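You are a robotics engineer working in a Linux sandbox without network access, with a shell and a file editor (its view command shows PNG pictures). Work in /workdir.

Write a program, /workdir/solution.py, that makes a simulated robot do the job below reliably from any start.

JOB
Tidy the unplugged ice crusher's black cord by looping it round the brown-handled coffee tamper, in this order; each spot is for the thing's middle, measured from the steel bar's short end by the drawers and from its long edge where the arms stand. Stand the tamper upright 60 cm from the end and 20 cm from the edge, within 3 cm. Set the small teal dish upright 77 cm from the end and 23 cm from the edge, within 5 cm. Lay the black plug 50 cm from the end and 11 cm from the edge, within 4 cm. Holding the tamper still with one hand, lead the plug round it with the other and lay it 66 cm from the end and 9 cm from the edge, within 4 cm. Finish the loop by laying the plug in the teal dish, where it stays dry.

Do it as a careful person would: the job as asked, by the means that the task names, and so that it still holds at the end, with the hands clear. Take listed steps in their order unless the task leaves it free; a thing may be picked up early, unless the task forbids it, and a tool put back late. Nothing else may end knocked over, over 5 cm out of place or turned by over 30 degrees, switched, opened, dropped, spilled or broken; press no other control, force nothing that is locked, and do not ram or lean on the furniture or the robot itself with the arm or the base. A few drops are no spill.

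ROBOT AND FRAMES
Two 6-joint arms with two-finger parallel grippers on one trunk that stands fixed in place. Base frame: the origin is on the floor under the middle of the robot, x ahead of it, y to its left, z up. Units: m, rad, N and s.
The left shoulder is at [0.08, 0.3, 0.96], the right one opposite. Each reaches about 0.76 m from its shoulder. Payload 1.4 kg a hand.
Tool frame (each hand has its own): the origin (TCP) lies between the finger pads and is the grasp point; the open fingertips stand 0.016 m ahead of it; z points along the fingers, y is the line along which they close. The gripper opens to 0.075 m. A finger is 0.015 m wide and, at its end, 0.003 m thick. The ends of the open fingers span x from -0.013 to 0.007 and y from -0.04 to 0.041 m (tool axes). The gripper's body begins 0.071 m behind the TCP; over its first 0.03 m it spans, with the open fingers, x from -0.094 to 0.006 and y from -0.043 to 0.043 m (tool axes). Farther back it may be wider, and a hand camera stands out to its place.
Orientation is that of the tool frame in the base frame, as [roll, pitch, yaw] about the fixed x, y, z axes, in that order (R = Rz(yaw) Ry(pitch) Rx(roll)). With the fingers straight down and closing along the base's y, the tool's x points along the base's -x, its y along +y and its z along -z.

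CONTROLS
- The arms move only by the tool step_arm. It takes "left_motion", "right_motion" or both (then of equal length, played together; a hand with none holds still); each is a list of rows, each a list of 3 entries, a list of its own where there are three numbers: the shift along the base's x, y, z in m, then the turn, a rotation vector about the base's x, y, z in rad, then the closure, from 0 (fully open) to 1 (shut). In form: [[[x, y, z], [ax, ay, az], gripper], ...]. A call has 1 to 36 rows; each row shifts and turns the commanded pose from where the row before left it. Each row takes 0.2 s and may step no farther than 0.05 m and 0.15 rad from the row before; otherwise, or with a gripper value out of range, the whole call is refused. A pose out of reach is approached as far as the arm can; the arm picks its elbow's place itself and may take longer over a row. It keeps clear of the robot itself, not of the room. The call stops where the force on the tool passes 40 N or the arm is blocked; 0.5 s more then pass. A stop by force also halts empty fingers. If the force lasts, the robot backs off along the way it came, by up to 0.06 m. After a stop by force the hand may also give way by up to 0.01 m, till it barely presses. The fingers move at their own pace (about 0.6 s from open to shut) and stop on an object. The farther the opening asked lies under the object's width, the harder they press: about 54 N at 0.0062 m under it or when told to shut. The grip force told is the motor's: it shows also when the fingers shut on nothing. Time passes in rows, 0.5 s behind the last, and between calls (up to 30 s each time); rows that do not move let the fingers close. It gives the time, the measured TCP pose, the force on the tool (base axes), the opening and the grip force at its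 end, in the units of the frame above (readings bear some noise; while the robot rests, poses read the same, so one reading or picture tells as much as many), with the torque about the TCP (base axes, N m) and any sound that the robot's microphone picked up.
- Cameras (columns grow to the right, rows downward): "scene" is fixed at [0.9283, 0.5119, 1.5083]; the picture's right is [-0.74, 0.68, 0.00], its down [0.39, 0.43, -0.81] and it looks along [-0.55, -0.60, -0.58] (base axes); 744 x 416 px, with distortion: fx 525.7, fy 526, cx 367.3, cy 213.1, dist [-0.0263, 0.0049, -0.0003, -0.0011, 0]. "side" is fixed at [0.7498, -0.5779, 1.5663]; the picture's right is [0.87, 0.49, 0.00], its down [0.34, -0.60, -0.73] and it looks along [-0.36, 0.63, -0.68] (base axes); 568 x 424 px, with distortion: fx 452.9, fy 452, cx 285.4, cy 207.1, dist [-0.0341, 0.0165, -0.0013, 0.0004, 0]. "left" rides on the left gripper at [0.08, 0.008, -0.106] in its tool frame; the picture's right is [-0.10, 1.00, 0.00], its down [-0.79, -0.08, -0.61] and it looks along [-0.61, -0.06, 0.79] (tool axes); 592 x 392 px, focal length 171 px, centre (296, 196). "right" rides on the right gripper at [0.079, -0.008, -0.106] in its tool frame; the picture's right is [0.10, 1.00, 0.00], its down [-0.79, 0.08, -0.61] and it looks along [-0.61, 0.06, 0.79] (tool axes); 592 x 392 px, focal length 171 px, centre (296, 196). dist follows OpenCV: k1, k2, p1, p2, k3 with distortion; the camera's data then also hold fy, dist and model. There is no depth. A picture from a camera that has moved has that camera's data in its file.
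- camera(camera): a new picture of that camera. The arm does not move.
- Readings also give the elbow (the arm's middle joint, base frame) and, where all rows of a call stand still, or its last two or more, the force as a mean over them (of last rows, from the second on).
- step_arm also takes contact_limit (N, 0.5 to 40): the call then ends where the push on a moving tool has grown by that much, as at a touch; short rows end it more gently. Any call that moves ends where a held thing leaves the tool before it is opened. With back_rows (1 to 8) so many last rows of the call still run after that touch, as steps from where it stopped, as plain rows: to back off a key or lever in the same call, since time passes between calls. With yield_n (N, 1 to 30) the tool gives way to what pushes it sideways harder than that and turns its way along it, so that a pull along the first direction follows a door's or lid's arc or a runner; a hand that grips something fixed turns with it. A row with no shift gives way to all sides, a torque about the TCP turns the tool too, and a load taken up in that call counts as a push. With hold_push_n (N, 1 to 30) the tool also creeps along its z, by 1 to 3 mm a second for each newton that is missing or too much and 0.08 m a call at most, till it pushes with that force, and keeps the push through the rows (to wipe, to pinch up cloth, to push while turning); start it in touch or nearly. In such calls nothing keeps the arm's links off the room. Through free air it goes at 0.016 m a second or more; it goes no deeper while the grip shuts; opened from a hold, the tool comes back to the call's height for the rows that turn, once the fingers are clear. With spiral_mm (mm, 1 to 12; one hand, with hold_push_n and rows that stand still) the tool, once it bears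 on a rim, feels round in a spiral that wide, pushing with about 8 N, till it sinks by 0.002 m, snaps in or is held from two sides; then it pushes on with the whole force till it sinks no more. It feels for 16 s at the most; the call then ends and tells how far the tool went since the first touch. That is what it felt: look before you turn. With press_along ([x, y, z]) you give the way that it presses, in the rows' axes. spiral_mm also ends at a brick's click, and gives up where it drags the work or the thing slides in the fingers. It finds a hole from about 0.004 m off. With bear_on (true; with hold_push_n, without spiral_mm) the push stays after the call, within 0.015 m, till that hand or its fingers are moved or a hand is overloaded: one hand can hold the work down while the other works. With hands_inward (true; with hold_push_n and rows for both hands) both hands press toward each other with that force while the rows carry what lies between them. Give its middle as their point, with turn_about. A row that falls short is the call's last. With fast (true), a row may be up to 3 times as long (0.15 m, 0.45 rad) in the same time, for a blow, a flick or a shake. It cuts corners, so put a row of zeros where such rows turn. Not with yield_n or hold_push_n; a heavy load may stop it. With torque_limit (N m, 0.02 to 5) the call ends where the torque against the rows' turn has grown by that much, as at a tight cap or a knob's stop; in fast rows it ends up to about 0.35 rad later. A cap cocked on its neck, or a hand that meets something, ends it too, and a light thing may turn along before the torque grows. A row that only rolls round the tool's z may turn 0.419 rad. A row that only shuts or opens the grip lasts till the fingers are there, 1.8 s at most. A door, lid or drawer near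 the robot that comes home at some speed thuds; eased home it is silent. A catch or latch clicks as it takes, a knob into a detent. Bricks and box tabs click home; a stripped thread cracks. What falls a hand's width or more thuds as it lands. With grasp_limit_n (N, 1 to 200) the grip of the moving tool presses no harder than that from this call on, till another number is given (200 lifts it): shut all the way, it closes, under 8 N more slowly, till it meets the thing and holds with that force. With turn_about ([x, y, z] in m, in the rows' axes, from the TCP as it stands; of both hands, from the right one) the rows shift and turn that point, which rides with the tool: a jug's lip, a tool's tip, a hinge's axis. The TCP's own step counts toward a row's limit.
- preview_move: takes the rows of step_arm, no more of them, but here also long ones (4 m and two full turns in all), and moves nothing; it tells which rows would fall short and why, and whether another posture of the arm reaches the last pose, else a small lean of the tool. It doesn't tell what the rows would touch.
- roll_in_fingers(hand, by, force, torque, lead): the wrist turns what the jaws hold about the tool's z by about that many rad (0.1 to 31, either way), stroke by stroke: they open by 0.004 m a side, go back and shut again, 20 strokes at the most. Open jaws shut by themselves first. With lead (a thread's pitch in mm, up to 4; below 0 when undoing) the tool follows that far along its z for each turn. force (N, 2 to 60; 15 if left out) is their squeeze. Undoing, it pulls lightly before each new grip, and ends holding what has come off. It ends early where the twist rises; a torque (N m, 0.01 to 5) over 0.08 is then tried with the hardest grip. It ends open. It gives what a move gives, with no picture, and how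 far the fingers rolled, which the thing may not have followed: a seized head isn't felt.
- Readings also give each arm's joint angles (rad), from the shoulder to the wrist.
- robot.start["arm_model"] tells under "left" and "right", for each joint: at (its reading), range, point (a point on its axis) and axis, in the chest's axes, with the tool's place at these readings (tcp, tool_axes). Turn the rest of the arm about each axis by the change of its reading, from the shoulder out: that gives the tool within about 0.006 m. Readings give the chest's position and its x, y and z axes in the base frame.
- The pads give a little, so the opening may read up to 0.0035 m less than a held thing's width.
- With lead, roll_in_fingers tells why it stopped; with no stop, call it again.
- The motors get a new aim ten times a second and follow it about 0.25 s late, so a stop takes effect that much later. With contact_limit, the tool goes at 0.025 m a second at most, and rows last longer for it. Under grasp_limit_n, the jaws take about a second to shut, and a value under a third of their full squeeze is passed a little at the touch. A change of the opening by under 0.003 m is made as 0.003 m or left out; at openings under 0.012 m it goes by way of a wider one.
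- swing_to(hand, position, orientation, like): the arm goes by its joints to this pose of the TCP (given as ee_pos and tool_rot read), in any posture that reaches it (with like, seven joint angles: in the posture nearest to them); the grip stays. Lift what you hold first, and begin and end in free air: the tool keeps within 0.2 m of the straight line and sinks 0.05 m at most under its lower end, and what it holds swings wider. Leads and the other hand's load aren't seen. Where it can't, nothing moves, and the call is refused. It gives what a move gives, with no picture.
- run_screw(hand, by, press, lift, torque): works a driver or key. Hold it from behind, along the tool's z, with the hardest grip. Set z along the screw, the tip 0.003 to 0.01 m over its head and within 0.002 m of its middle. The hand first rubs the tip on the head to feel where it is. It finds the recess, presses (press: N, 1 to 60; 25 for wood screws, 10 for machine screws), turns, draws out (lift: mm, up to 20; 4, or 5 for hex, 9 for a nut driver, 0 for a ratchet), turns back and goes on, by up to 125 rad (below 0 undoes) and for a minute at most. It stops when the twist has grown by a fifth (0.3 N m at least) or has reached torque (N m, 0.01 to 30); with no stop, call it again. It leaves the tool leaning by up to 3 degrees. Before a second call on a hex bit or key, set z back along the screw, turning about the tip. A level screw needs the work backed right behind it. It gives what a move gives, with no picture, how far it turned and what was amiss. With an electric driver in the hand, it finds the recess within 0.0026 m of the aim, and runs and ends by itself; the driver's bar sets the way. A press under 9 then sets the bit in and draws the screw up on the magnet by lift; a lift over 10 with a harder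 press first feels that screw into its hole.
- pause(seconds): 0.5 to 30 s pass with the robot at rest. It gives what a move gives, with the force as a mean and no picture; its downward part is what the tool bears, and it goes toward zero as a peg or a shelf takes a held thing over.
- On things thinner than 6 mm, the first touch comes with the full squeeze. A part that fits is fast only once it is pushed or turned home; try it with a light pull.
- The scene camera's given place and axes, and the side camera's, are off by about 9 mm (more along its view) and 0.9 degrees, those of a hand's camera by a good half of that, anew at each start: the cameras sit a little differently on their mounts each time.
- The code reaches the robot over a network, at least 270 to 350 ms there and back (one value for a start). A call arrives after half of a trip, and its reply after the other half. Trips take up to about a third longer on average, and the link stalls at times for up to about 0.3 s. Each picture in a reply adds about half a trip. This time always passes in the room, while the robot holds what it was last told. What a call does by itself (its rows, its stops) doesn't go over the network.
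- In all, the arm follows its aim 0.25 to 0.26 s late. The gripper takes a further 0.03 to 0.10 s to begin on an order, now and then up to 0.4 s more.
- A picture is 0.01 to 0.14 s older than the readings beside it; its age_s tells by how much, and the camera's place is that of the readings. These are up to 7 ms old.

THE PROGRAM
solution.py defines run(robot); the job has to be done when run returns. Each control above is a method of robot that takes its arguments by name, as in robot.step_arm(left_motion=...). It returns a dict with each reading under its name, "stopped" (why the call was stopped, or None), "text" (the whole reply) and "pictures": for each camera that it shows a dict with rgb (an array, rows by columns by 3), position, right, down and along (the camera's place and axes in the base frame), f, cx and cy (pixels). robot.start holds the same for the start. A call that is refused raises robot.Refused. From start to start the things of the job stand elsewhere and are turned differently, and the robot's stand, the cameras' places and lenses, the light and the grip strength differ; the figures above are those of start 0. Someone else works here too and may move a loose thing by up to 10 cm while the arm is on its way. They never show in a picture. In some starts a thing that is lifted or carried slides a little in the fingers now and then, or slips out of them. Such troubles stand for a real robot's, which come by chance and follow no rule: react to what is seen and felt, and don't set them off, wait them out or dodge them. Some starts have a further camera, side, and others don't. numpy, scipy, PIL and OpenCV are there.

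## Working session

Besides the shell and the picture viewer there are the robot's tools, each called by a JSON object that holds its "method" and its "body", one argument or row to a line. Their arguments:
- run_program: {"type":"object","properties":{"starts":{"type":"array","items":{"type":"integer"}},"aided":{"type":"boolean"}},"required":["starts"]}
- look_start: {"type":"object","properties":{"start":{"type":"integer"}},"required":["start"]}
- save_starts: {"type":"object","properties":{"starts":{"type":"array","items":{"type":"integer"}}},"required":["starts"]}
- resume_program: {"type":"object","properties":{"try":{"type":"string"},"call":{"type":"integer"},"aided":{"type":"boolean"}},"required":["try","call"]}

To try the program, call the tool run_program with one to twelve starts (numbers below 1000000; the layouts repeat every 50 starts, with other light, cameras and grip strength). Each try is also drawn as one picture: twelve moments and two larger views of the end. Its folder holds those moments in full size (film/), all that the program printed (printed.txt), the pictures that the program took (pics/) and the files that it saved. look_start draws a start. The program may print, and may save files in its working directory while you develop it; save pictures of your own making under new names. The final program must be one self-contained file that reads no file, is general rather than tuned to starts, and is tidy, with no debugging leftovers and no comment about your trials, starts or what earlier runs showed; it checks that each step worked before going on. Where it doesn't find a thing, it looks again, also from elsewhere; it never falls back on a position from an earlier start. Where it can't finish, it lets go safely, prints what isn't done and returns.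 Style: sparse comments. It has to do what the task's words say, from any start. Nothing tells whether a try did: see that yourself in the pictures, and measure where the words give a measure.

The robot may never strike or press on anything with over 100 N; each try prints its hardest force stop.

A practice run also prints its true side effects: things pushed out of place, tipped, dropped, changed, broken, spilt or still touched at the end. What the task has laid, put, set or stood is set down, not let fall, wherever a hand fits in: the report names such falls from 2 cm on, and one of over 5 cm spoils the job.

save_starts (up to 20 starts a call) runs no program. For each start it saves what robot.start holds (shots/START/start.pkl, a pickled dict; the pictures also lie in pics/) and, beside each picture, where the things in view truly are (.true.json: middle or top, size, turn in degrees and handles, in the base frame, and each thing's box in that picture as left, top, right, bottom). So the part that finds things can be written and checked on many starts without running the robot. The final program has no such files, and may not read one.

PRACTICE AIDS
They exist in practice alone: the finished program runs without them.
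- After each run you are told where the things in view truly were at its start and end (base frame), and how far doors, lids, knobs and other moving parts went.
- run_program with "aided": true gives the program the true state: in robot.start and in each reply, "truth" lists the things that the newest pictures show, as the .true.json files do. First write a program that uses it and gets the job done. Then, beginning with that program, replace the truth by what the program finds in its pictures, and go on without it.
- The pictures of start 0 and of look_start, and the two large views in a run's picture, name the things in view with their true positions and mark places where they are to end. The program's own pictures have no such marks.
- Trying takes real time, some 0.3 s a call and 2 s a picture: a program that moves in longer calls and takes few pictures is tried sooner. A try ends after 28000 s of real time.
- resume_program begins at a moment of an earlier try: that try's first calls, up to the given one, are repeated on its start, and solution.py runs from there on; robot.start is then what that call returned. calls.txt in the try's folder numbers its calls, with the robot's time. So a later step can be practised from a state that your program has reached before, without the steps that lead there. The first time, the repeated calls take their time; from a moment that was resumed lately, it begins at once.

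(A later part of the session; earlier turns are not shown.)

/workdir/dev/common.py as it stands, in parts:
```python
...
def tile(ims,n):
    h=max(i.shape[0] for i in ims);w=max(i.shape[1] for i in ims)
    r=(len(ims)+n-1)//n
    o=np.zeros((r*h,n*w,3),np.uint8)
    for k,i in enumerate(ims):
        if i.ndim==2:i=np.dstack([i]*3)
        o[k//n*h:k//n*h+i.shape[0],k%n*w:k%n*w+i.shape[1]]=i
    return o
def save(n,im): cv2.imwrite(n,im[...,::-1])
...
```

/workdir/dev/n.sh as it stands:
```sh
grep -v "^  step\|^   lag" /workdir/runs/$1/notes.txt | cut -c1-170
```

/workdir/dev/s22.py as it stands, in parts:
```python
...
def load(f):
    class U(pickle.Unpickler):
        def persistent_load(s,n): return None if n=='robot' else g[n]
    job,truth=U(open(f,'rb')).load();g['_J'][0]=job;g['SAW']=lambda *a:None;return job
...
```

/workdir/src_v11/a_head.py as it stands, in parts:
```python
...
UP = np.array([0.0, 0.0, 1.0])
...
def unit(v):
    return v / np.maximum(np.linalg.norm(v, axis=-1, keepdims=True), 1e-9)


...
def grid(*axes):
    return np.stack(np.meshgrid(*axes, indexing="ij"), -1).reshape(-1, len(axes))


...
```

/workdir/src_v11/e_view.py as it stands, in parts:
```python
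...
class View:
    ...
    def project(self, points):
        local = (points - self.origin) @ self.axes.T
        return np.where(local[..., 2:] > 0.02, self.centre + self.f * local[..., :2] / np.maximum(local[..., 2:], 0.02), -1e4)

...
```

{"method": "run_program", "body": {
  "starts": [372,373,374,375,376,377,378,379,380,381,382,384],
  "aided": true
}}

```text
start 372: the program ran to its end; ended at 481 s after 252 calls; force stops 0; side effects: none; picture: runs/057_start372/film.png
truly, at the start (base frame, m): coffee tamper middle [0.459, 0.005, 0.944], turned 120.0 degrees; steel bar top top [0.73, 0.45, 0.9], turned -90.0 degrees; olive dish middle [0.648, 0.23, 0.918], turned -85.0 degrees; ice crusher plug middle [0.616, -0.217, 0.921], turned -167.0 degrees; copper jigger middle [0.45, -0.4, 0.943], turned 90.0 degrees; spoon drawer middle [0.573, -0.4, 0.722], slid to 0.0 (shut 0.0, open 0.46); juice carton middle [0.465, 0.238, 0.596], turned -92.0 degrees; ice crusher cord middle [0.606, -0.09, 0.915]; ice maker flap middle [0.341, 0.665, 0.671], turned to -0.0 degrees (shut 0.0, open 95.0); juice cupboard door middle [0.36, 0.139, 0.474], turned to 0.0 degrees (shut 0.0, open 105.0)
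truly, at the end (base frame, m): coffee tamper middle [0.56, -0.094, 0.944], turned 120.0 degrees; steel bar top top [0.73, 0.45, 0.9], turned -90.0 degrees; olive dish middle [0.573, 0.084, 0.918], turned -98.0 degrees; ice crusher plug middle [0.566, 0.08, 0.925], turned -49.0 degrees; copper jigger middle [0.45, -0.4, 0.943], turned 90.0 degrees; ice crusher cord middle [0.555, -0.082, 0.944]; teaspoon middle [0.442, -0.275, 0.692], turned -78.0 degrees
truly, parts that move: spoon drawer slides from 0 (shut) to 460 (open) mm: 0 at the start, 0 to 0 on the way, 0 at the end; ice maker flap turns from 0 (shut) to 95 (open) degrees: -0 at the start, -0 to -0 on the way, -0 at the end; juice cupboard door turns from 0 (shut) to 105 (open) degrees: 0 at the start, 0 to 0 on the way, 0 at the end; ice crusher hopper drawer slides from 0 (shut) to 170 (open) mm: 0 at the start, 0 to 0 on the way, 0 at the end
start [268 472] th 101 true [261 476  21]
hand0 [ 63 746] th -14 true [ 60 746  21]
bend [ 97 597] th -82 true [ 97 602  21]
arch [204 611] 92
loop right 29 67 245 23 44
S3 [118 496] th -55 true [118 501  21]
S4 [ 97 668] th -84 true [ 94 670  20]
S5 [222 776] th -116 true [211 773  25] tamper [205 599] dish [218 777]

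start 373: the program ran to its end; ended at 496 s after 259 calls; force stops 0; side effects: none; picture: runs/057_start373/film.png
truly, at the start (base frame, m): coffee tamper middle [0.47, 0.026, 0.944], turned 72.0 degrees; steel bar top top [0.73, 0.45, 0.9], turned -90.0 degrees; olive dish middle [0.441, 0.285, 0.918], turned 55.0 degrees; ice crusher plug middle [0.527, -0.298, 0.921], turned -145.0 degrees; copper jigger middle [0.45, -0.4, 0.943], turned 90.0 degrees; ice crusher cord middle [0.544, -0.145, 0.914]; spoon drawer middle [0.573, -0.4, 0.722], slid to 0.0 (shut 0.0, open 0.46); ice maker flap middle [0.341, 0.665, 0.671], turned to -0.0 degrees (shut 0.0, open 95.0); juice cupboard door middle [0.36, 0.139, 0.474], turned to 0.0 degrees (shut 0.0, open 105.0)
truly, at the end (base frame, m): coffee tamper middle [0.549, -0.092, 0.944], turned 41.0 degrees; steel bar top top [0.73, 0.45, 0.9], turned -90.0 degrees; olive dish middle [0.582, 0.086, 0.918], turned 60.0 degrees; ice crusher plug middle [0.577, 0.079, 0.925], turned -45.0 degrees; copper jigger middle [0.45, -0.4, 0.943], turned 90.0 degrees; ice crusher cord middle [0.553, -0.1, 0.927]; teaspoon middle [0.442, -0.275, 0.692], turned -78.0 degrees
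truly, parts that move: spoon drawer slides from 0 (shut) to 460 (open) mm: 0 at the start, 0 to 0 on the way, 0 at the end; ice maker flap turns from 0 (shut) to 95 (open) degrees: -0 at the start, -0 to -0 on the way, -0 at the end; juice cupboard door turns from 0 (shut) to 105 (open) degrees: 0 at the start, 0 to 0 on the way, 0 at the end; ice crusher hopper drawer slides from 0 (shut) to 170 (open) mm: 0 at the start, 0 to 0 on the way, 0 at the end; ice crusher switch turns from 0 (shut) to 44 (open) degrees: -0 at the start, -0 to -0 on the way, -0 at the end
start [173 393] th 125 true [172 395  21]
hand0 [ 62 765] th -53 true [ 60 764  16]
bend [ 74 596] th -116 true [ 73 596  16]
arch [210 584] 62
loop right 18 35 247 32 27
S3 [112 499] th -91 true [110 500  16]
S4 [ 93 668] th -110 true [ 88 669  21]
S5 [226 777] th -99 true [222 772  25] tamper [194 601] dish [227 779]

start 374: the program ran to its end; ended at 469 s after 256 calls; force stops 0; side effects: none; picture: runs/057_start374/film.png
truly, at the start (base frame, m): coffee tamper middle [0.542, 0.104, 0.944], turned -78.0 degrees; steel bar top top [0.73, 0.5, 0.9], turned -90.0 degrees; olive dish middle [0.446, 0.305, 0.918], turned -172.0 degrees; ice crusher plug middle [0.582, -0.169, 0.919], turned -59.0 degrees; copper jigger middle [0.45, -0.35, 0.943], turned 90.0 degrees; ice crusher cord middle [0.545, -0.113, 0.915]; spoon drawer middle [0.573, -0.35, 0.722], slid to 0.0 (shut 0.0, open 0.46); juice cupboard door middle [0.36, 0.189, 0.474], turned to 0.0 degrees (shut 0.0, open 105.0)
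truly, at the end (base frame, m): coffee tamper middle [0.557, -0.042, 0.944], turned -70.0 degrees; steel bar top top [0.73, 0.5, 0.9], turned -90.0 degrees; olive dish middle [0.583, 0.143, 0.918], turned -171.0 degrees; ice crusher plug middle [0.589, 0.138, 0.928], turned -33.0 degrees; copper jigger middle [0.45, -0.35, 0.943], turned 90.0 degrees; ice crusher cord middle [0.566, -0.033, 0.93]; teaspoon middle [0.442, -0.225, 0.692], turned -78.0 degrees
truly, parts that move: spoon drawer slides from 0 (shut) to 460 (open) mm: 0 at the start, 0 to 0 on the way, 0 at the end; juice cupboard door turns from 0 (shut) to 105 (open) degrees: 0 at the start, 0 to 0 on the way, 0 at the end; ice crusher hopper drawer slides from 0 (shut) to 170 (open) mm: 0 at the start, 0 to 0 on the way, 0 at the end
start [231 468] th 208 true [227 474  19]
hand0 [ 71 757] th 5 true [ 69 758  21]
bend [ 64 596] th -66 true [ 63 602  21]
arch [218 607] 46
loop right 21 47 246 34 30
S3 [ 99 498] th -53 true [ 97 502  21]
S4 [ 80 664] th -80 true [ 77 669  21]
S5 [235 783] th -107 true [234 781  28] tamper [202 601] dish [228 786]

start 375: the program ran to its end; ended at 528 s after 263 calls; force stops 1, the hardest at 40 N; side effects: none; picture: runs/057_start375/film.png
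truly, at the start (base frame, m): coffee tamper middle [0.463, 0.068, 0.944], turned 17.0 degrees; steel bar top top [0.78, 0.5, 0.9], turned -90.0 degrees; olive dish middle [0.657, 0.283, 0.918], turned 138.0 degrees; ice crusher plug middle [0.564, -0.316, 0.921], turned -113.0 degrees; copper jigger middle [0.5, -0.35, 0.943], turned 90.0 degrees; ice crusher cord middle [0.575, -0.16, 0.915]; spoon drawer middle [0.623, -0.35, 0.722], slid to 0.0 (shut 0.0, open 0.46); juice cupboard door middle [0.41, 0.189, 0.474], turned to 0.0 degrees (shut 0.0, open 105.0)
truly, at the end (base frame, m): coffee tamper middle [0.613, -0.045, 0.944], turned 9.0 degrees; steel bar top top [0.78, 0.5, 0.9], turned -90.0 degrees; olive dish middle [0.628, 0.146, 0.918], turned 146.0 degrees; ice crusher plug middle [0.624, 0.144, 0.926], turned -15.0 degrees; copper jigger middle [0.5, -0.35, 0.943], turned 90.0 degrees; lid middle [0.515, 0.288, 0.711], turned -92.0 degrees
truly, parts that move: spoon drawer slides from 0 (shut) to 460 (open) mm: 0 at the start, 0 to 0 on the way, 0 at the end; juice cupboard door turns from 0 (shut) to 105 (open) degrees: 0 at the start, 0 to 0 on the way, 0 at the end; ice crusher hopper drawer slides from 0 (shut) to 170 (open) mm: 0 at the start, 0 to 0 on the way, 0 at the end; ice crusher switch turns from 0 (shut) to 44 (open) degrees: -0 at the start, -0 to -0 on the way, -0 at the end; napkin drawer slides from 0 (shut) to 460 (open) mm: 0 at the start, 0 to 0 on the way, 0 at the end
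start [158 321] th 150 true [159 327  21]
hand0 [ 46 784] th -22 true [ 44 778  17]
carry d pose is now the measured one
bend [104 629] th -46 true [107 635  18]
arch [204 607] 36
loop right 8 47 244 48 19
S3 [110 506] th -32 true [110 510  18]
S4 [ 83 671] th -60 true [ 82 676  18]
S5 [224 783] th -111 true [219 787  26] tamper [208 598] dish [223 789]

start 376: the program ran to its end; ended at 476 s after 257 calls; force stops 0; side effects: none; picture: runs/057_start376/film.png
truly, at the start (base frame, m): coffee tamper middle [0.508, 0.036, 0.944], turned -167.0 degrees; steel bar top top [0.73, 0.45, 0.9], turned -90.0 degrees; olive dish middle [0.532, 0.235, 0.918], turned 123.0 degrees; ice crusher plug middle [0.543, -0.213, 0.921], turned 156.0 degrees; copper jigger middle [0.45, -0.4, 0.943], turned 90.0 degrees; spoon drawer middle [0.573, -0.4, 0.722], slid to 0.0 (shut 0.0, open 0.46); juice carton middle [0.462, 0.328, 0.596], turned -89.0 degrees; ice crusher cord middle [0.602, -0.086, 0.914]; ice maker flap middle [0.341, 0.665, 0.671], turned to -0.0 degrees (shut 0.0, open 95.0); juice cupboard door middle [0.36, 0.139, 0.474], turned to 0.0 degrees (shut 0.0, open 105.0)
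truly, at the end (base frame, m): coffee tamper middle [0.56, -0.095, 0.944], turned 159.0 degrees; steel bar top top [0.73, 0.45, 0.9], turned -90.0 degrees; olive dish middle [0.591, 0.083, 0.918], turned 121.0 degrees; ice crusher plug middle [0.586, 0.077, 0.925], turned -68.0 degrees; copper jigger middle [0.45, -0.4, 0.943], turned 90.0 degrees; ice crusher cord middle [0.56, -0.081, 0.937]; teaspoon middle [0.442, -0.275, 0.692], turned -78.0 degrees
truly, parts that move: spoon drawer slides from 0 (shut) to 460 (open) mm: 0 at the start, 0 to 0 on the way, 0 at the end; ice maker flap turns from 0 (shut) to 95 (open) degrees: -0 at the start, -0 to -0 on the way, -0 at the end; juice cupboard door turns from 0 (shut) to 105 (open) degrees: 0 at the start, 0 to 0 on the way, 0 at the end; ice crusher hopper drawer slides from 0 (shut) to 170 (open) mm: 0 at the start, 0 to 0 on the way, 0 at the end; napkin drawer slides from 0 (shut) to 460 (open) mm: 0 at the start, 0 to 0 on the way, 0 at the end
start [188 478] th 65 true [188 480  21]
hand0 [ 63 748] th -32 true [ 64 748  21]
bend [ 89 595] th -89 true [ 90 596  20]
arch [207 609] 56
loop right 21 57 249 30 37
S3 [115 515] th -113 true [116 515  16]
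S4 [111 675] th -116 true [108 677  20]
S5 [224 783] th -114 true [231 770  25] tamper [205 598] dish [236 776]

start 377: the program ran to its end; ended at 703 s after 383 calls; force stops 0; side effects: none; picture: runs/057_start377/film.png
truly, at the start (base frame, m): coffee tamper middle [0.447, -0.037, 0.944], turned -113.0 degrees; steel bar top top [0.73, 0.4, 0.9], turned -90.0 degrees; olive dish middle [0.488, 0.249, 0.918], turned -150.0 degrees; ice crusher plug middle [0.663, -0.346, 0.919], turned 46.0 degrees; copper jigger middle [0.45, -0.45, 0.943], turned 90.0 degrees; juice carton middle [0.462, 0.278, 0.596], turned -89.0 degrees; ice crusher cord middle [0.639, -0.324, 0.917]; spoon drawer middle [0.573, -0.45, 0.722], slid to 0.0 (shut 0.0, open 0.46); juice carton middle [0.465, 0.188, 0.596], turned -92.0 degrees; ice maker flap middle [0.341, 0.615, 0.671], turned to -0.0 degrees (shut 0.0, open 95.0); juice carton middle [0.462, 0.071, 0.596], turned -93.0 degrees
truly, at the end (base frame, m): coffee tamper middle [0.545, -0.141, 0.944], turned -134.0 degrees; steel bar top top [0.73, 0.4, 0.9], turned -90.0 degrees; olive dish middle [0.582, 0.036, 0.918], turned -143.0 degrees; ice crusher plug middle [0.583, 0.037, 0.926], turned -127.0 degrees; copper jigger middle [0.45, -0.45, 0.943], turned 90.0 degrees; ice crusher cord middle [0.572, -0.143, 0.95]; teaspoon middle [0.442, -0.325, 0.692], turned -78.0 degrees
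truly, parts that move: spoon drawer slides from 0 (shut) to 460 (open) mm: 0 at the start, 0 to 0 on the way, 0 at the end; ice maker flap turns from 0 (shut) to 95 (open) degrees: -0 at the start, -0 to -0 on the way, -0 at the end; ice crusher hopper drawer slides from 0 (shut) to 170 (open) mm: 0 at the start, 0 to 0 on the way, 0 at the end
start [308 390] th 317 true [308 397  19]
hand0 [157 492] th 284 true [156 496  19]
hand1 [155 499] th 267 true [152 507  19]
hand2 [182 657] th 199 true [180 664  19]
hand3 [ 70 729] th 45 true [ 65 733  21]
carry d pose is now the measured one
bend [ 78 726] th 52 true [ 76 736  20]
bend [ 85 605] th -69 true [ 82 610  21]
carry d pose is now the measured one
arch [220 591] 66
loop right 74 94 251 6 50
S3 [126 508] th -75 true [126 513  18]
S4 [ 82 654] th -89 true [ 81 654  20]
S5 [231 774] th -100 true [228 780  26] tamper [190 602] dish [227 779]

start 378: the program ran to its end; ended at 482 s after 267 calls; force stops 0; side effects: none; picture: runs/057_start378/film.png
truly, at the start (base frame, m): coffee tamper middle [0.459, 0.102, 0.944], turned -10.0 degrees; steel bar top top [0.78, 0.45, 0.9], turned -90.0 degrees; olive dish middle [0.482, 0.238, 0.918], turned -48.0 degrees; ice crusher plug middle [0.665, -0.306, 0.92], turned 12.0 degrees; copper jigger middle [0.5, -0.4, 0.943], turned 90.0 degrees; teaspoon middle [0.492, -0.275, 0.692], turned -78.0 degrees; juice carton middle [0.512, 0.328, 0.596], turned -89.0 degrees; juice carton middle [0.515, 0.238, 0.596], turned -92.0 degrees; spoon drawer middle [0.623, -0.4, 0.722], slid to 0.0 (shut 0.0, open 0.46); juice carton middle [0.512, 0.121, 0.596], turned -93.0 degrees; ice crusher cord middle [0.734, -0.293, 0.909]; ice maker flap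 middle [0.391, 0.665, 0.671], turned to -0.0 degrees (shut 0.0, open 95.0)
truly, at the end (base frame, m): coffee tamper middle [0.603, -0.093, 0.944], turned -49.0 degrees; steel bar top top [0.78, 0.45, 0.9], turned -90.0 degrees; olive dish middle [0.638, 0.093, 0.918], turned -38.0 degrees; ice crusher plug middle [0.636, 0.085, 0.928], turned -44.0 degrees; copper jigger middle [0.5, -0.4, 0.943], turned 90.0 degrees; ice crusher cord middle [0.608, -0.084, 0.932]; lid middle [0.515, 0.238, 0.711], turned -92.0 degrees
truly, parts that move: spoon drawer slides from 0 (shut) to 460 (open) mm: 0 at the start, 0 to 0 on the way, 0 at the end; ice maker flap turns from 0 (shut) to 95 (open) degrees: -0 at the start, -0 to -0 on the way, -0 at the end; ice crusher hopper drawer slides from 0 (shut) to 170 (open) mm: 0 at the start, 0 to 0 on the way, 0 at the end; napkin drawer slides from 0 (shut) to 460 (open) mm: 0 at the start, 0 to 0 on the way, 0 at the end
start [262 379] th -74 true [260 387  20]
hand0 [114 708] th -82 true [108 715  19]
bend [ 84 568] th -88 true [ 85 575  19]
arch [214 598] 30
loop right 27 62 247 47 32
S3 [122 491] th -80 true [120 496  19]
S4 [ 78 658] th -91 true [ 77 660  19]
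S5 [231 785] th -110 true [231 778  28] tamper [198 600] dish [233 786]

start 379: the program ran to its end; ended at 1068 s after 568 calls; force stops 0; side effects: none; picture: runs/057_start379/film.png
truly, at the start (base frame, m): coffee tamper middle [0.456, -0.019, 0.944], turned -100.0 degrees; steel bar top top [0.73, 0.45, 0.9], turned -90.0 degrees; olive dish middle [0.618, 0.289, 0.918], turned 30.0 degrees; ice crusher plug middle [0.6, -0.316, 0.921], turned 123.0 degrees; copper jigger middle [0.45, -0.4, 0.943], turned 90.0 degrees; spoon drawer middle [0.573, -0.4, 0.722], slid to 0.0 (shut 0.0, open 0.46); juice carton middle [0.462, 0.328, 0.596], turned -89.0 degrees; juice carton middle [0.465, 0.238, 0.596], turned -92.0 degrees; ice crusher cord middle [0.657, -0.192, 0.962]; juice carton middle [0.462, 0.121, 0.596], turned -93.0 degrees; ice maker flap middle [0.341, 0.665, 0.671], turned to -0.0 degrees (shut 0.0, open 95.0); juice cupboard door middle [0.36, 0.139, 0.474], turned to 0.0 degrees (shut 0.0, open 105.0)
truly, at the end (base frame, m): coffee tamper middle [0.56, -0.09, 0.944], turned -100.0 degrees; steel bar top top [0.73, 0.45, 0.9], turned -90.0 degrees; olive dish middle [0.59, 0.092, 0.918], turned 60.0 degrees; ice crusher plug middle [0.594, 0.074, 0.939], turned -44.0 degrees; copper jigger middle [0.45, -0.4, 0.943], turned 90.0 degrees; ice crusher cord middle [0.564, -0.072, 0.941]; teaspoon middle [0.442, -0.275, 0.692], turned -78.0 degrees
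truly, parts that move: spoon drawer slides from 0 (shut) to 460 (open) mm: 0 at the start, 0 to 0 on the way, 0 at the end; ice maker flap turns from 0 (shut) to 95 (open) degrees: -0 at the start, -0 to -0 on the way, -0 at the end; juice cupboard door turns from 0 (shut) to 105 (open) degrees: 0 at the start, 0 to 0 on the way, 0 at the end; ice crusher hopper drawer slides from 0 (shut) to 170 (open) mm: 0 at the start, 0 to 0 on the way, 0 at the end; napkin drawer slides from 0 (shut) to 460 (open) mm: 0 at the start, 0 to 0 on the way, 0 at the end
start [245 375] th 30 true [245 377  21]
carry d pose is now the measured one
hand0 [235 363] th 35 true [234 366  20]
hand1 [ 87 739] th -59 true [ 88 742  19]
bend [ 79 571] th -38 true [ 81 572  21]
arch [204 623] 98
arch [221 590] 112
arch [218 620] 80
arch [199 590] 88
Stopped: the left hand can't move the plug
missed S5 0.0089
arch [207 634] 88
loop right 100 106 -117 11 61
arch [205 616] 140
arch [216 636] 144
loop right 105 111 -120 13 69
loop right 73 89 241 28 41
S3 [117 488] th -21 true [116 493  20]
S4 [100 664] th -69 true [ 99 665  22]
S5 true [239 767  39] tamper [205 603] dish [235 785]

start 380: the program ran to its end; ended at 542 s after 281 calls; force stops 0; side effects: none; picture: runs/057_start380/film.png
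truly, at the start (base frame, m): coffee tamper middle [0.489, -0.038, 0.944], turned -146.0 degrees; steel bar top top [0.73, 0.45, 0.9], turned -90.0 degrees; olive dish middle [0.571, 0.212, 0.918], turned 79.0 degrees; ice crusher plug middle [0.546, -0.218, 0.919], turned -33.0 degrees; copper jigger middle [0.45, -0.4, 0.943], turned 90.0 degrees; ice crusher cord middle [0.536, -0.179, 0.912]; spoon drawer middle [0.573, -0.4, 0.722], slid to 0.0 (shut 0.0, open 0.46); juice carton middle [0.465, 0.238, 0.596], turned -92.0 degrees; ice maker flap middle [0.341, 0.665, 0.671], turned to -0.0 degrees (shut 0.0, open 95.0); juice cupboard door middle [0.36, 0.139, 0.474], turned to 0.0 degrees (shut 0.0, open 105.0)
truly, at the end (base frame, m): coffee tamper middle [0.55, -0.089, 0.944], turned -146.0 degrees; steel bar top top [0.73, 0.45, 0.9], turned -90.0 degrees; olive dish middle [0.581, 0.09, 0.918], turned 77.0 degrees; ice crusher plug middle [0.58, 0.092, 0.926], turned -111.0 degrees; copper jigger middle [0.45, -0.4, 0.943], turned 90.0 degrees; ice crusher cord middle [0.568, -0.09, 0.934]; teaspoon middle [0.442, -0.275, 0.692], turned -78.0 degrees; spoon drawer middle [0.573, -0.4, 0.722], slid to 0.0 (shut 0.0, open 0.46)
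truly, parts that move: spoon drawer slides from 0 (shut) to 460 (open) mm: 0 at the start, 0 to 0 on the way, 0 at the end; ice maker flap turns from 0 (shut) to 95 (open) degrees: -0 at the start, -0 to -0 on the way, -0 at the end; juice cupboard door turns from 0 (shut) to 105 (open) degrees: 0 at the start, 0 to 0 on the way, 0 at the end; ice crusher hopper drawer slides from 0 (shut) to 170 (open) mm: 0 at the start, 0 to 0 on the way, 0 at the end; napkin drawer slides from 0 (shut) to 460 (open) mm: 0 at the start, 0 to 0 on the way, 0 at the end
start [192 474] th 235 true [191 475  19]
hand0 [ 64 742] th -13 true [ 64 746  21]
bend [ 72 614] th -92 true [ 72 617  18]
arch [227 600] 66
loop right 39 50 250 28 34
S3 [113 495] th -68 true [110 496  18]
S4 [ 99 662] th -89 true [ 94 663  18]
S5 [237 787] th -112 true [225 785  26] tamper [195 604] dish [226 783]

start 381: the program ran to its end; ended at 573 s after 299 calls; force stops 0; side effects: none; picture: runs/057_start381/film.png
truly, at the start (base frame, m): coffee tamper middle [0.533, 0.015, 0.944], turned 73.0 degrees; steel bar top top [0.78, 0.5, 0.9], turned -90.0 degrees; olive dish middle [0.513, 0.263, 0.918], turned 63.0 degrees; ice crusher plug middle [0.688, -0.127, 0.921], turned -91.0 degrees; copper jigger middle [0.5, -0.35, 0.943], turned 90.0 degrees; spoon drawer middle [0.623, -0.35, 0.722], slid to 0.0 (shut 0.0, open 0.46); juice carton middle [0.512, 0.378, 0.596], turned -89.0 degrees; ice crusher cord middle [0.62, -0.066, 0.914]; juice cupboard door middle [0.41, 0.189, 0.474], turned to 0.0 degrees (shut 0.0, open 105.0)
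truly, at the end (base frame, m): coffee tamper middle [0.611, -0.043, 0.944], turned 15.0 degrees; steel bar top top [0.78, 0.5, 0.9], turned -90.0 degrees; olive dish middle [0.64, 0.148, 0.918], turned 65.0 degrees; ice crusher plug middle [0.642, 0.157, 0.929], turned -176.0 degrees; copper jigger middle [0.5, -0.35, 0.943], turned 90.0 degrees; lid middle [0.515, 0.288, 0.711], turned -92.0 degrees
truly, parts that move: spoon drawer slides from 0 (shut) to 460 (open) mm: 0 at the start, 0 to 0 on the way, 0 at the end; juice cupboard door turns from 0 (shut) to 105 (open) degrees: 0 at the start, 0 to 0 on the way, 0 at the end; ice crusher hopper drawer slides from 0 (shut) to 170 (open) mm: 0 at the start, 0 to 0 on the way, 0 at the end
start [284 507] th 170 true [283 516  21]
hand0 [ 93 721] th 73 true [ 87 729  20]
bend [108 604] th -108 true [105 610  18]
arch [216 605] 70
loop right 55 71 246 36 43
S3 [112 481] th -75 true [107 489  18]
S4 [ 62 657] th -91 true [ 58 662  19]
S5 [231 788] th -121 true [237 800  29] tamper [206 600] dish [235 791]

start 382: the program ran to its end; ended at 497 s after 291 calls; force stops 0; side effects: none; picture: runs/057_start382/film.png
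truly, at the start (base frame, m): coffee tamper middle [0.503, 0.102, 0.944], turned -140.0 degrees; steel bar top top [0.78, 0.45, 0.9], turned -90.0 degrees; olive dish middle [0.512, 0.258, 0.918], turned 120.0 degrees; ice crusher plug middle [0.635, -0.26, 0.92], turned -96.0 degrees; copper jigger middle [0.5, -0.4, 0.943], turned 90.0 degrees; ice crusher cord middle [0.598, -0.159, 0.914]; spoon drawer middle [0.623, -0.4, 0.722], slid to 0.0 (shut 0.0, open 0.46); ice maker flap middle [0.391, 0.665, 0.671], turned to -0.0 degrees (shut 0.0, open 95.0)
truly, at the end (base frame, m): coffee tamper middle [0.607, -0.099, 0.944], turned 179.0 degrees; steel bar top top [0.78, 0.45, 0.9], turned -90.0 degrees; olive dish middle [0.633, 0.071, 0.918], turned 90.0 degrees; ice crusher plug middle [0.631, 0.07, 0.924], turned -45.0 degrees; copper jigger middle [0.5, -0.4, 0.943], turned 90.0 degrees; ice crusher cord middle [0.616, -0.097, 0.934]
truly, parts that move: spoon drawer slides from 0 (shut) to 460 (open) mm: 0 at the start, 0 to 0 on the way, 0 at the end; ice maker flap turns from 0 (shut) to 95 (open) degrees: -0 at the start, -0 to -0 on the way, -0 at the end; ice crusher hopper drawer slides from 0 (shut) to 170 (open) mm: 0 at the start, 0 to 0 on the way, 0 at the end; ice crusher switch turns from 0 (shut) to 44 (open) degrees: -0 at the start, -0 to -0 on the way, -0 at the end; napkin drawer slides from 0 (shut) to 460 (open) mm: 0 at the start, 0 to 0 on the way, 0 at the end
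start [230 430] th 171 true [230 433  20]
hand0 [ 77 767] th -8 true [ 74 772  21]
bend [ 74 585] th -63 true [ 74 587  21]
carry d pose is now the measured one
arch [218 597] 58
loop right 33 50 248 40 34
S3 [115 496] th -50 true [113 496  21]
S4 [ 81 675] th -72 true [ 81 669  18]
S5 [229 772] th -113 true [226 763  24] tamper [202 594] dish [228 764]

start 384: the program ran to its end; ended at 467 s after 254 calls; force stops 0; side effects: none; picture: runs/057_start384/film.png
truly, at the start (base frame, m): coffee tamper middle [0.474, -0.038, 0.944], turned -155.0 degrees; steel bar top top [0.73, 0.45, 0.9], turned -90.0 degrees; olive dish middle [0.563, 0.309, 0.918], turned -43.0 degrees; ice crusher plug middle [0.504, -0.317, 0.921], turned 139.0 degrees; copper jigger middle [0.45, -0.4, 0.943], turned 90.0 degrees; ice crusher cord middle [0.575, -0.155, 0.914]; spoon drawer middle [0.573, -0.4, 0.722], slid to 0.0 (shut 0.0, open 0.46); juice carton middle [0.465, 0.238, 0.596], turned -92.0 degrees; juice carton middle [0.462, 0.121, 0.596], turned -93.0 degrees; ice maker flap middle [0.341, 0.665, 0.671], turned to -0.0 degrees (shut 0.0, open 95.0); juice cupboard door middle [0.36, 0.139, 0.474], turned to 0.0 degrees (shut 0.0, open 105.0)
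truly, at the end (base frame, m): coffee tamper middle [0.557, -0.082, 0.944], turned -157.0 degrees; steel bar top top [0.73, 0.45, 0.9], turned -90.0 degrees; olive dish middle [0.583, 0.087, 0.918], turned -32.0 degrees; ice crusher plug middle [0.58, 0.081, 0.925], turned -66.0 degrees; copper jigger middle [0.45, -0.4, 0.943], turned 90.0 degrees; ice crusher cord middle [0.557, -0.073, 0.936]; teaspoon middle [0.442, -0.275, 0.692], turned -78.0 degrees
truly, parts that move: spoon drawer slides from 0 (shut) to 460 (open) mm: 0 at the start, 0 to 0 on the way, 0 at the end; ice maker flap turns from 0 (shut) to 95 (open) degrees: -0 at the start, -0 to -0 on the way, -0 at the end; juice cupboard door turns from 0 (shut) to 105 (open) degrees: 0 at the start, 0 to 0 on the way, 0 at the end; ice crusher hopper drawer slides from 0 (shut) to 170 (open) mm: 0 at the start, 0 to 0 on the way, 0 at the end
start [152 370] th 49 true [149 376  21]
hand0 [ 61 757] th -44 true [ 60 762  21]
bend [ 90 598] th -86 true [ 90 609  21]
arch [205 613] 66
loop right 13 56 246 29 36
S3 [108 514] th -80 true [109 520  20]
S4 [ 92 676] th -105 true [ 89 685  21]
S5 [224 780] th -115 true [225 774  25] tamper [202 611] dish [228 780]
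```

```bash
cd /workdir; sh dev/n.sh 057_start379 | awk '/== S5/{p=1} p' | grep -v "^twists\|^dress\|tamper 0\|^plan\|^lips\|^edges\|jigger\|^overhang" | cut -c1-100 | head -60; S=256 python3 dev/sc.py "057_start379:S5" "057_start377:S5"
```

```text
== S5 call 258
saw 69 plug 0.47 [105 665] was [100 664] -62 err [8. 4.]
saw 72 dish 0.34 [277 784] was [233 783]  err [-5.  1.]
saw 73 dish 0.37 [281 787] was [277 784]  err [-2.  4.]
saw 74 plug 0.42 [237 770] was None -98 err [ 0. -0.]
S5 [237 770] th -98 true [239 774  34] tamper [205 603] dish [285 787]
saw 77 plug 0.51 [241 770] was [237 770] -95 err [5. 0.]
sleeve 0.5 -100 free 0.5 -100
cord 0.5 -100 plug -95
saw 77 plug 0.51 [241 770] was None -95 err [5. 0.]
S5 [241 770] th -95 true [239 774  34] tamper [205 603] dish [285 787]
saw 79 dish 0.3 [278 787] was [281 787]  err [-5.  4.]
saw 82 dish 0.31 [245 774] was [225 776]  err [15. 14.]
saw 83 plug 0.22 [232 743] was [241 770] -90 err [44. 13.]
saw 84 plug 0.43 [187 733] was [241 770] -82 err [-0.  3.]
saw 85 plug 0.42 [192 725] was [187 733] -82 err [ 4. -5.]
saw 88 dish 0.28 [297 775] was [245 774]  err [-5.  3.]
saw 89 dish 0.35 [300 775] was [297 775]  err [-2.  3.]
saw 90 plug 0.26 [297 765] was None -125 err [52.  1.]
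rim 0.444 inside 0.52 support 0.418
saw 91 plug 0.27 [319 769] was None -136 err [73.  5.]
rim 0.885 inside 0.638 support 0.461
S5 [245 773] th -102 true [248 768  33] tamper [205 603] dish [305 776]
saw 94 plug 0.42 [232 774] was [245 773] -89 err [-13.  10.]
sleeve 0.42 -92 free 0.42 -92
cord 0.42 -92 plug -89
saw 94 plug 0.42 [232 774] was None -89 err [-13.  10.]
S5 [232 774] th -89 true [248 768  33] tamper [205 603] dish [305 776]
saw 96 dish 0.37 [302 773] was [300 775]  err [-1.  1.]
saw 99 dish 0.42 [222 776] was [222 778]  err [-2.  0.]
way fails
way fails
way fails
way fails
saw 102 dish 0.46 [223 779] was None  err [-2.  1.]
== S5 call 373
saw 103 dish 0.46 [221 783] was [223 779]  err [-4.  5.]
saw 104 plug 0.27 [239 766] was None -100 err [40. 46.]
rim 0.293 inside 0.358 support 0.381
saw 105 plug 0.27 [163 743] was None -117 err [-35.  23.]
rim 0.394 inside 0.498 support 0.306
S5 true [200 722  20] tamper [205 603] dish [226 780]
saw 109 plug 0.35 [120 593] was None -1 err [ -79. -127.]
sleeve 0.26 -396 free 0.43 -92
cord 0.43 -92 plug -1
saw 109 plug 0.35 [120 593] was None -1 err [ -79. -127.]
S5 [117 609] th -77 true [200 722  20] tamper [205 603] dish [226 780]
saw 111 plug 0.19 [141 597] was [117 609] -81 err [ -58. -123.]
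saw 112 plug 0.24 [142 592] was [117 609] -74 err [ -57. -128.]
saw 113 plug 0.3 [203 723] was [117 609] -79 err [4. 3.]
saw 114 plug 0.55 [200 727] was [203 723] -81 err [1. 7.]
saw 116 plug 0.54 [186 731] was [200 727] -101 err [6. 2.]
saw 117 plug 0.65 [184 736] was [186 731] -94 err [4. 7.]
saw 120 dish 0.3 [230 802] was [221 783]  err [-3.  2.]
saw 121 plug 0.34 [232 789] was None -117 err [1. 1.]
rim 0.869 inside 1.259 support 0.325
S5 [223 780] th -104 true [232 790  30] tamper [205 603] dish [234 802]
loop support 0.322
saw 125 dish 0.3 [230 802] was None  err [-3.  2.]
saw 129 dish 0.23 [205 782] was [230 802]  err [-12.   3.]
```

View /workdir/view/m.png

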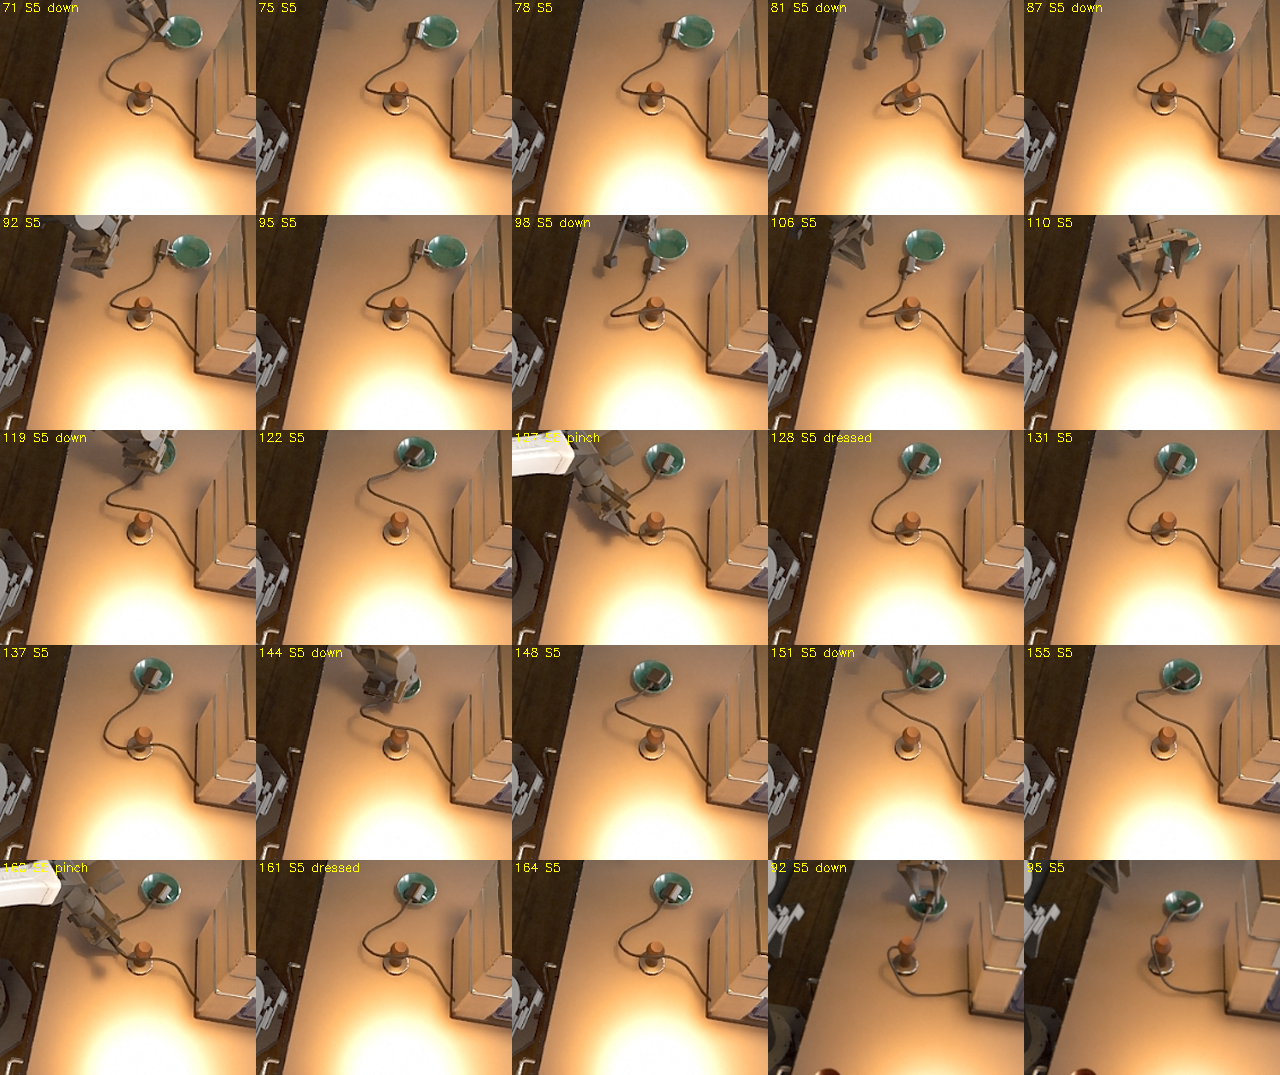

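```bash
cd /workdir && for r in 057_start379 053_start346; do awk '/== S5/{p=1} p' runs/$r/notes.txt | cut -c1-110 | sed -n 2,26p | grep -v "w 0.07[45]"; done; grep -n "def lead" -A62 src/d_plan.py
```

```text
twists [ -69.  -79.  -89. -119. -119.] lean [0. 0. 0. 0. 0.] 3.455
plan plug left 3.455 tilt 56.0 y [-0.125  0.985  0.122]
saw 69 plug 0.47 [105 665] was [100 664] -62 err [8. 4.]
  step left 3 t 499.5 [0.4465, -0.0335, 0.9358] F [-2.4, 4.8, 0.4] w 0.056 60.1 
  step left 2 t 501.8 [0.446, -0.034, 0.9494] F [4.3, -6.4, 0.4] w 0.041 60.2 
  step left 5 t 503.7 [0.4511, -0.0102, 0.9757] F [3.5, -7.2, -0.4] w 0.041 60.0 
   lag [-0.001 -0.    -0.005]
  step left 5 t 505.6 [0.4803, 0.0423, 0.9755] F [6.6, -6.3, 0.0] w 0.041 59.6 
   lag [-0.002 -0.001 -0.006]
  step left 5 t 507.5 [0.5229, 0.0739, 0.9809] F [-8.7, 3.6, -3.4] w 0.041 59.7 
   lag [-0.006  0.    -0.   ]
  step left 5 t 509.4 [0.5695, 0.0932, 0.98] F [-9.9, 1.7, -3.8] w 0.041 59.9 
   lag [-0.006 -0.002  0.001]
  step left 1 t 510.4 [0.5725, 0.0931, 0.9733] F [1.5, -0.3, 1.8] w 0.041 59.6 
   lag [-0.003 -0.002  0.007]
  step left 1 t 511.5 [0.5744, 0.0946, 0.9672] F [-3.1, -0.1, 0.8] w 0.041 59.7 
  step left 3 t 513.0 [0.5796, 0.0935, 0.9612] F [-3.3, 1.1, 3.5] w 0.041 59.7 
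  step left 2 t 514.3 [0.5798, 0.0938, 0.9607] F [-6.4, 2.2, 3.2] w 0.041 59.7 
  step left 3 t 516.5 [0.5773, 0.0952, 0.9476] F [-3.0, 0.3, 0.9] w 0.065 0.0 
  step left 7 t 518.8 [0.5466, 0.1233, 1.0089] F [6.4, -1.4, 1.6] w 0.065 0.1 
twists [-105. -105. -105. -115. -115.] lean [ 0.  0.  0. 12.  8.] 0.583
plan plug left 0.583 tilt 20.0 y [ 0.929 -0.179  0.325]
saw 96 plug 0.35 [ 84 672] was [ 86 669] -105 err [2. 4.]
  step left 3 t 781.9 [0.4906, 0.0293, 0.9375] F [-1.4, 0.8, 1.5] w 0.037 49.4 
  step left 4 t 784.1 [0.4894, 0.0289, 0.9547] F [4.9, -3.7, 1.3] w 0.037 46.8 
  step left 5 t 786.2 [0.511, 0.0505, 0.9787] F [7.0, -7.3, 2.3] w 0.037 46.9 
   lag [-0.002 -0.001 -0.003]
  step left 5 t 788.0 [0.5483, 0.0991, 0.9827] F [-6.6, 3.4, -2.9] w 0.036 46.0 
   lag [-0.004 -0.002 -0.   ]
  step left 5 t 789.8 [0.6019, 0.1214, 0.9788] F [7.6, -5.4, 2.8] w 0.036 46.4 
   lag [-0.003 -0.003 -0.008]
  step left 4 t 791.4 [0.6299, 0.1306, 0.9816] F [-10.7, 4.2, -2.2] w 0.036 46.7 
   lag [-0.003 -0.004  0.009]
  step left 1 t 792.5 [0.6344, 0.1321, 0.9815] F [-1.2, -1.9, 2.8] w 0.036 46.0 
  step left 4 t 794.2 [0.6437, 0.1324, 0.9807] F [2.5, -3.8, 10.2] w 0.036 46.1 
  step left 4 t 795.8 [0.6428, 0.1315, 0.9786] F [-9.7, 1.5, 8.3] w 0.036 46.4 
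  step left 3 t 797.9 [0.6336, 0.1382, 0.9368] F [-2.7, -1.2, 3.7] w 0.06 0.0 
  step left 7 t 800.2 [0.6062, 0.147, 0.9891] F [-2.1, 1.1, -2.8] w 0.06 0.0 
saw 99 tamper 0.51 [207 601] was [204 596]  err [5. 5.]
247:    def lead(self, arm, plug, way, into=()):
248-        """The cheapest grasp and turns that take the plug along rows of (place, wished turn, weight of the wish)."""
249-        counts = np.maximum(np.linalg.norm(np.diff(way[:, :3], axis=0), axis=1) / 0.025, np.abs(np.diff(way[:, 3])) / 0.4)
250-        marks = np.r_[0, np.cumsum(np.maximum(np.ceil(counts), 1))].astype(int)
251-        rows = np.stack([np.interp(np.arange(marks[-1] + 1), marks, column) for column in way.T], 1)
252-        touching = ("plug", *into)
253-        grasps, _, _, ending = self.endings(arm, plug, way[-1], touching)
254-        promise = grasps.cost + ending.min(1)
255-        order = np.argsort(promise)[:np.isfinite(promise).sum()]
256-        if not len(order):
257-            return None
258-        order = order[np.unique((np.linspace(0, 1, 70) ** 2 * (len(order) - 1)).astype(int))]
259-        grasps = grasps[order]
260-        total = np.where(SPINS == 0, grasps.cost[:, None], np.inf)
261-        change = np.abs(SPINS[:, None] - SPINS)
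262-        change = np.where(change < 0.55, 0.3 * change ** 2, np.inf)
263-        trace = []
264-        for k, row in enumerate(rows[1:], 1):
265-            options = total[:, None] + (change if 1 < k < marks[-1] else np.where(change > 0, np.inf, 0))
266-            total = options.min(2) + row[4] * (SPINS - row[3]) ** 2
267-            live = total < total.min() + 15
268-            if not live.any():
269-                return None
270-            places = self.world.tethered(plug, row[:3], SPINS) if k > 1 else np.tile(row[:3], (len(SPINS), 1))
271-            p, R, lean = self.eased(arm, plug, grasps, places, live)
272-            total[~live] = np.inf
273-            total[live] += 0.3 * self.strain(arm, p[live], R[live], plug.held, touching) + 0.4 * lean[live] ** 2
274-            trace.append((options.argmin(2), p, R, places, lean))
275-        total += ending[order]
276-        if not np.isfinite(total).any():
277-            return None
278-        i, j = np.unravel_index(total.argmin(), total.shape)
279-        steps = []
280-        for came, p, R, places, lean in reversed(trace):
281-            steps.insert(0, (p[i, j], R[i, j], SPINS[j], places[j], lean[i, j]))
282-            j = came[i, j]
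283-        p, R, spins, track, lean = map(np.array, zip((grasps.p[i], grasps.R[i], 0, plug.at, 0), *steps))
284-        NOTE("twists", np.degrees(plug.twist + spins[marks]).round(), "lean", np.degrees(lean[marks]).round(), total.min())  #DEV
285-        return Move(total.min(), p, R, grasps.opening, plug.held, spins, track, marks)
286-
287-    def poke(self, arm, tips, mates):
288-        """The room left to the other arm at its poses, and poses that put the shut fingertips on these points."""
289-        leans = np.radians(grid(np.arange(-40, 31, 10), np.arange(21, 56, 3)))
290-        R = pointing(bearing(tips - arm.base)[:, None] + leans[:, 0], np.broadcast_to(leans[:, 1], (len(tips), len(leans))))
291-        p = tips[:, None] - 0.016 * R[..., 2] - 0.007 * R[..., 0, None][..., 2, :] * UP
292-        change = 12 * ((leans[:, None] - leans) ** 2).sum(-1)
293-        total, trace = np.zeros(len(leans)), []
294-        for k in range(len(tips)):
295-            reach = arm.joints(p[k], R[k])[1]
296-            gap = self.gaps(arm, p[k], R[k], 0, other=(mates[0][k], mates[1][k]))[1]
297-            trace.append((total + change).argmin(1))
298-            total = ((total + change).min(1) + leans[:, 1] + 0.5 * np.abs(leans[:, 0] + 0.15) + 100 * np.maximum(0.028 - gap, 0)
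299-                     + 60 * np.maximum(0.025 - reach, 0) + np.where((reach > 0) & (gap > 0.012), 0, np.inf))
300-        if not np.isfinite(total).any():
301-            return 0, None
302-        index = [total.argmin()]
303-        for came in reversed(trace[1:]):
304-            index.insert(0, came[index[0]])
305-        p, R = p[np.arange(len(tips)), index], R[np.arange(len(tips)), index]
306-        gap = min(self.gaps(arm, p[k], R[k], 0, other=mate)[1] for k, mate in enumerate(zip(*mates)))
307-        NOTE("poke", np.degrees(leans[index[0]]).T.round(), gap)  #DEV
308-        return gap, (p, R)
309-
```

```bash
cd /workdir && grep -n "^class Rig" -A112 src/d_plan.py | cut -d- -f2- | cut -c1-150
```

```text
370:class Rig:
    def __init__(self, robot):
        self.robot, start = robot, robot.start
        self.arms = {side: Arm(side, start["arm_model"][side], np.array(start["chest position"]), reading(start, side))
                     for side in SIDES}

    def note(self, reply):
        for side, arm in self.arms.items():
            arm.read, arm.width = reading(reply, side), reply[f"{side}_gripper_width"]
        return reply

    def send(self, rows, **options):
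        reply = self.note(self.robot.step_arm(**{f"{arm.side}_motion": rows[arm] for arm in rows}, **options))
        for arm in rows: LOG("step", arm.side, len(rows[arm]), reply)  #DEV
        return reply

    def together(self, paths, speed, wary=False):
        """Runs arms along true poses in step, at so many metres a row; tells why it stopped early, if it did."""
        knots, effort, batch = {}, 1e-6, 5 if wary else 36
        for arm, path in paths.items():
            p, R = arm.to_read(*path)
            p, R = np.vstack([arm.read[0], p]), np.concatenate([arm.read[1][None], R])
            knots[arm] = p, R, swings(R)
            effort = np.maximum(effort, np.maximum(np.linalg.norm(np.diff(p, axis=0), axis=1) / speed,
                                                   np.linalg.norm(swings(R), axis=1) / min(0.13, 6 * speed)))
        clock = np.r_[0, np.cumsum(effort)]
        at = np.interp(np.linspace(0, clock[-1], int(np.ceil(clock[-1])) + 1), clock, np.arange(len(clock)))
        k = np.minimum(at.astype(int), len(effort) - 1)
        t = (at - k)[:, None]
        rows, aims = {}, {}
        for arm, (p, R, swing) in knots.items():
            aims[arm] = p[k] + t * (p[k + 1] - p[k])
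            rows[arm] = [[shift.tolist(), swung.tolist(), arm.closure]
                         for shift, swung in zip(np.diff(aims[arm], axis=0), swings(turn(t * swing[k]) @ R[k]))]
        done, count = 0, len(at) - 1
        while done < count:
            reply = self.send({arm: rows[arm][done:done + batch] for arm in rows})
            if reply["stopped"]:
                return reply["stopped"]
            short = re.search(r"as far as the arm can: row (\d+)", reply["text"])
            done = min(done + (int(short[1]) if short else batch), count)
            lags = {arm: arm.read[0] - aims[arm][done] for arm in rows}
            if wary: NOTE("   lag", *lags.values())  #DEV
            if wary and not all(arm.holds for arm in rows):
                return "lost its hold"
            if done < count and max(map(np.linalg.norm, lags.values())) > 0.03:
                if not short:
                    self.send({arm: [[np.clip(lag / 4, -0.025, 0.025).tolist(), [0, 0, 0], arm.closure]] * 4 for arm, lag in lags.items()})
                return "fell short"
        return None

    def follow(self, arm, path, speed, wary=False):
        return self.together({arm: path}, speed, wary)

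    def straight(self, arm, p, R, speed=0.012, within=0.003, tries=3):
        for _ in range(tries):
            stopped = self.follow(arm, line(arm.pose, (p, R), 2), speed)
            if stopped or np.linalg.norm(arm.pose[0] - p) < within:
                return stopped
        return None

    def fingers(self, arm, opening, force=200):
        arm.closure = float(np.clip(1 - opening / OPEN, 0, 1))
        self.send({arm: [[[0, 0, 0], [0, 0, 0], arm.closure]] * 3}, grasp_limit_n=force)

    def picture(self, camera):
        reply = self.robot.camera(camera=camera)
        LOG("pic", camera, 0, reply)  #DEV
        return reply["pictures"][camera]
```

```bash
cd /workdir && sh dev/n.sh 057_start377 | tail -4; python3 - <<'EOF'
import sys;sys.path.insert(0,'/workdir/dev')
from pp import *
ims=[]
for r,n in(('057_start377',3),('057_start379',3),('057_start381',3)):
    L=pickle.load(open(f'/workdir/runs/{r}/log.pkl','rb'));C=pickle.load(open(f'/workdir/runs/{r}/cal.pkl','rb'))
    at=[np.array(t['centre']) for e in L for t in e[1].get('truth') or [] if t['name']=='coffee tamper'][-1]+[0,.04,0]
    for k in sorted(C)[-n:]:
        p=next(iter(L[k][1]['pictures'].values()));v=C[k];w=View(dict(p,position=v['origin'],right=v['axes'][0],down=v['axes'][1],along=v['axes'][2]));S=400
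        d=np.linalg.norm(at-w.origin);ray=(at-w.origin)/d;side=unit(np.cross(ray,unit(UP+[.7,0,0])));dn=np.cross(ray,side);R=.2
        g=grid(np.linspace(-R*.6,R*.6,S*6//10),np.linspace(-R,R,S));q=w.project(at+g@np.array([dn,side])).reshape(-1,S,2).astype(np.float32)
        ims.append((255*(cv2.remap(p['rgb'],q,None,cv2.INTER_CUBIC)/255.)**.7).astype(np.uint8))
save('/workdir/view/m.png',tile(ims,3))
EOF
```

```text
rim 0.888 inside 1.301 support 0.495
S5 [231 774] th -100 true [228 780  26] tamper [190 602] dish [227 779]
loop support 0.355
saw 98 dish 0.41 [229 778] was None  err [3. 3.]
```

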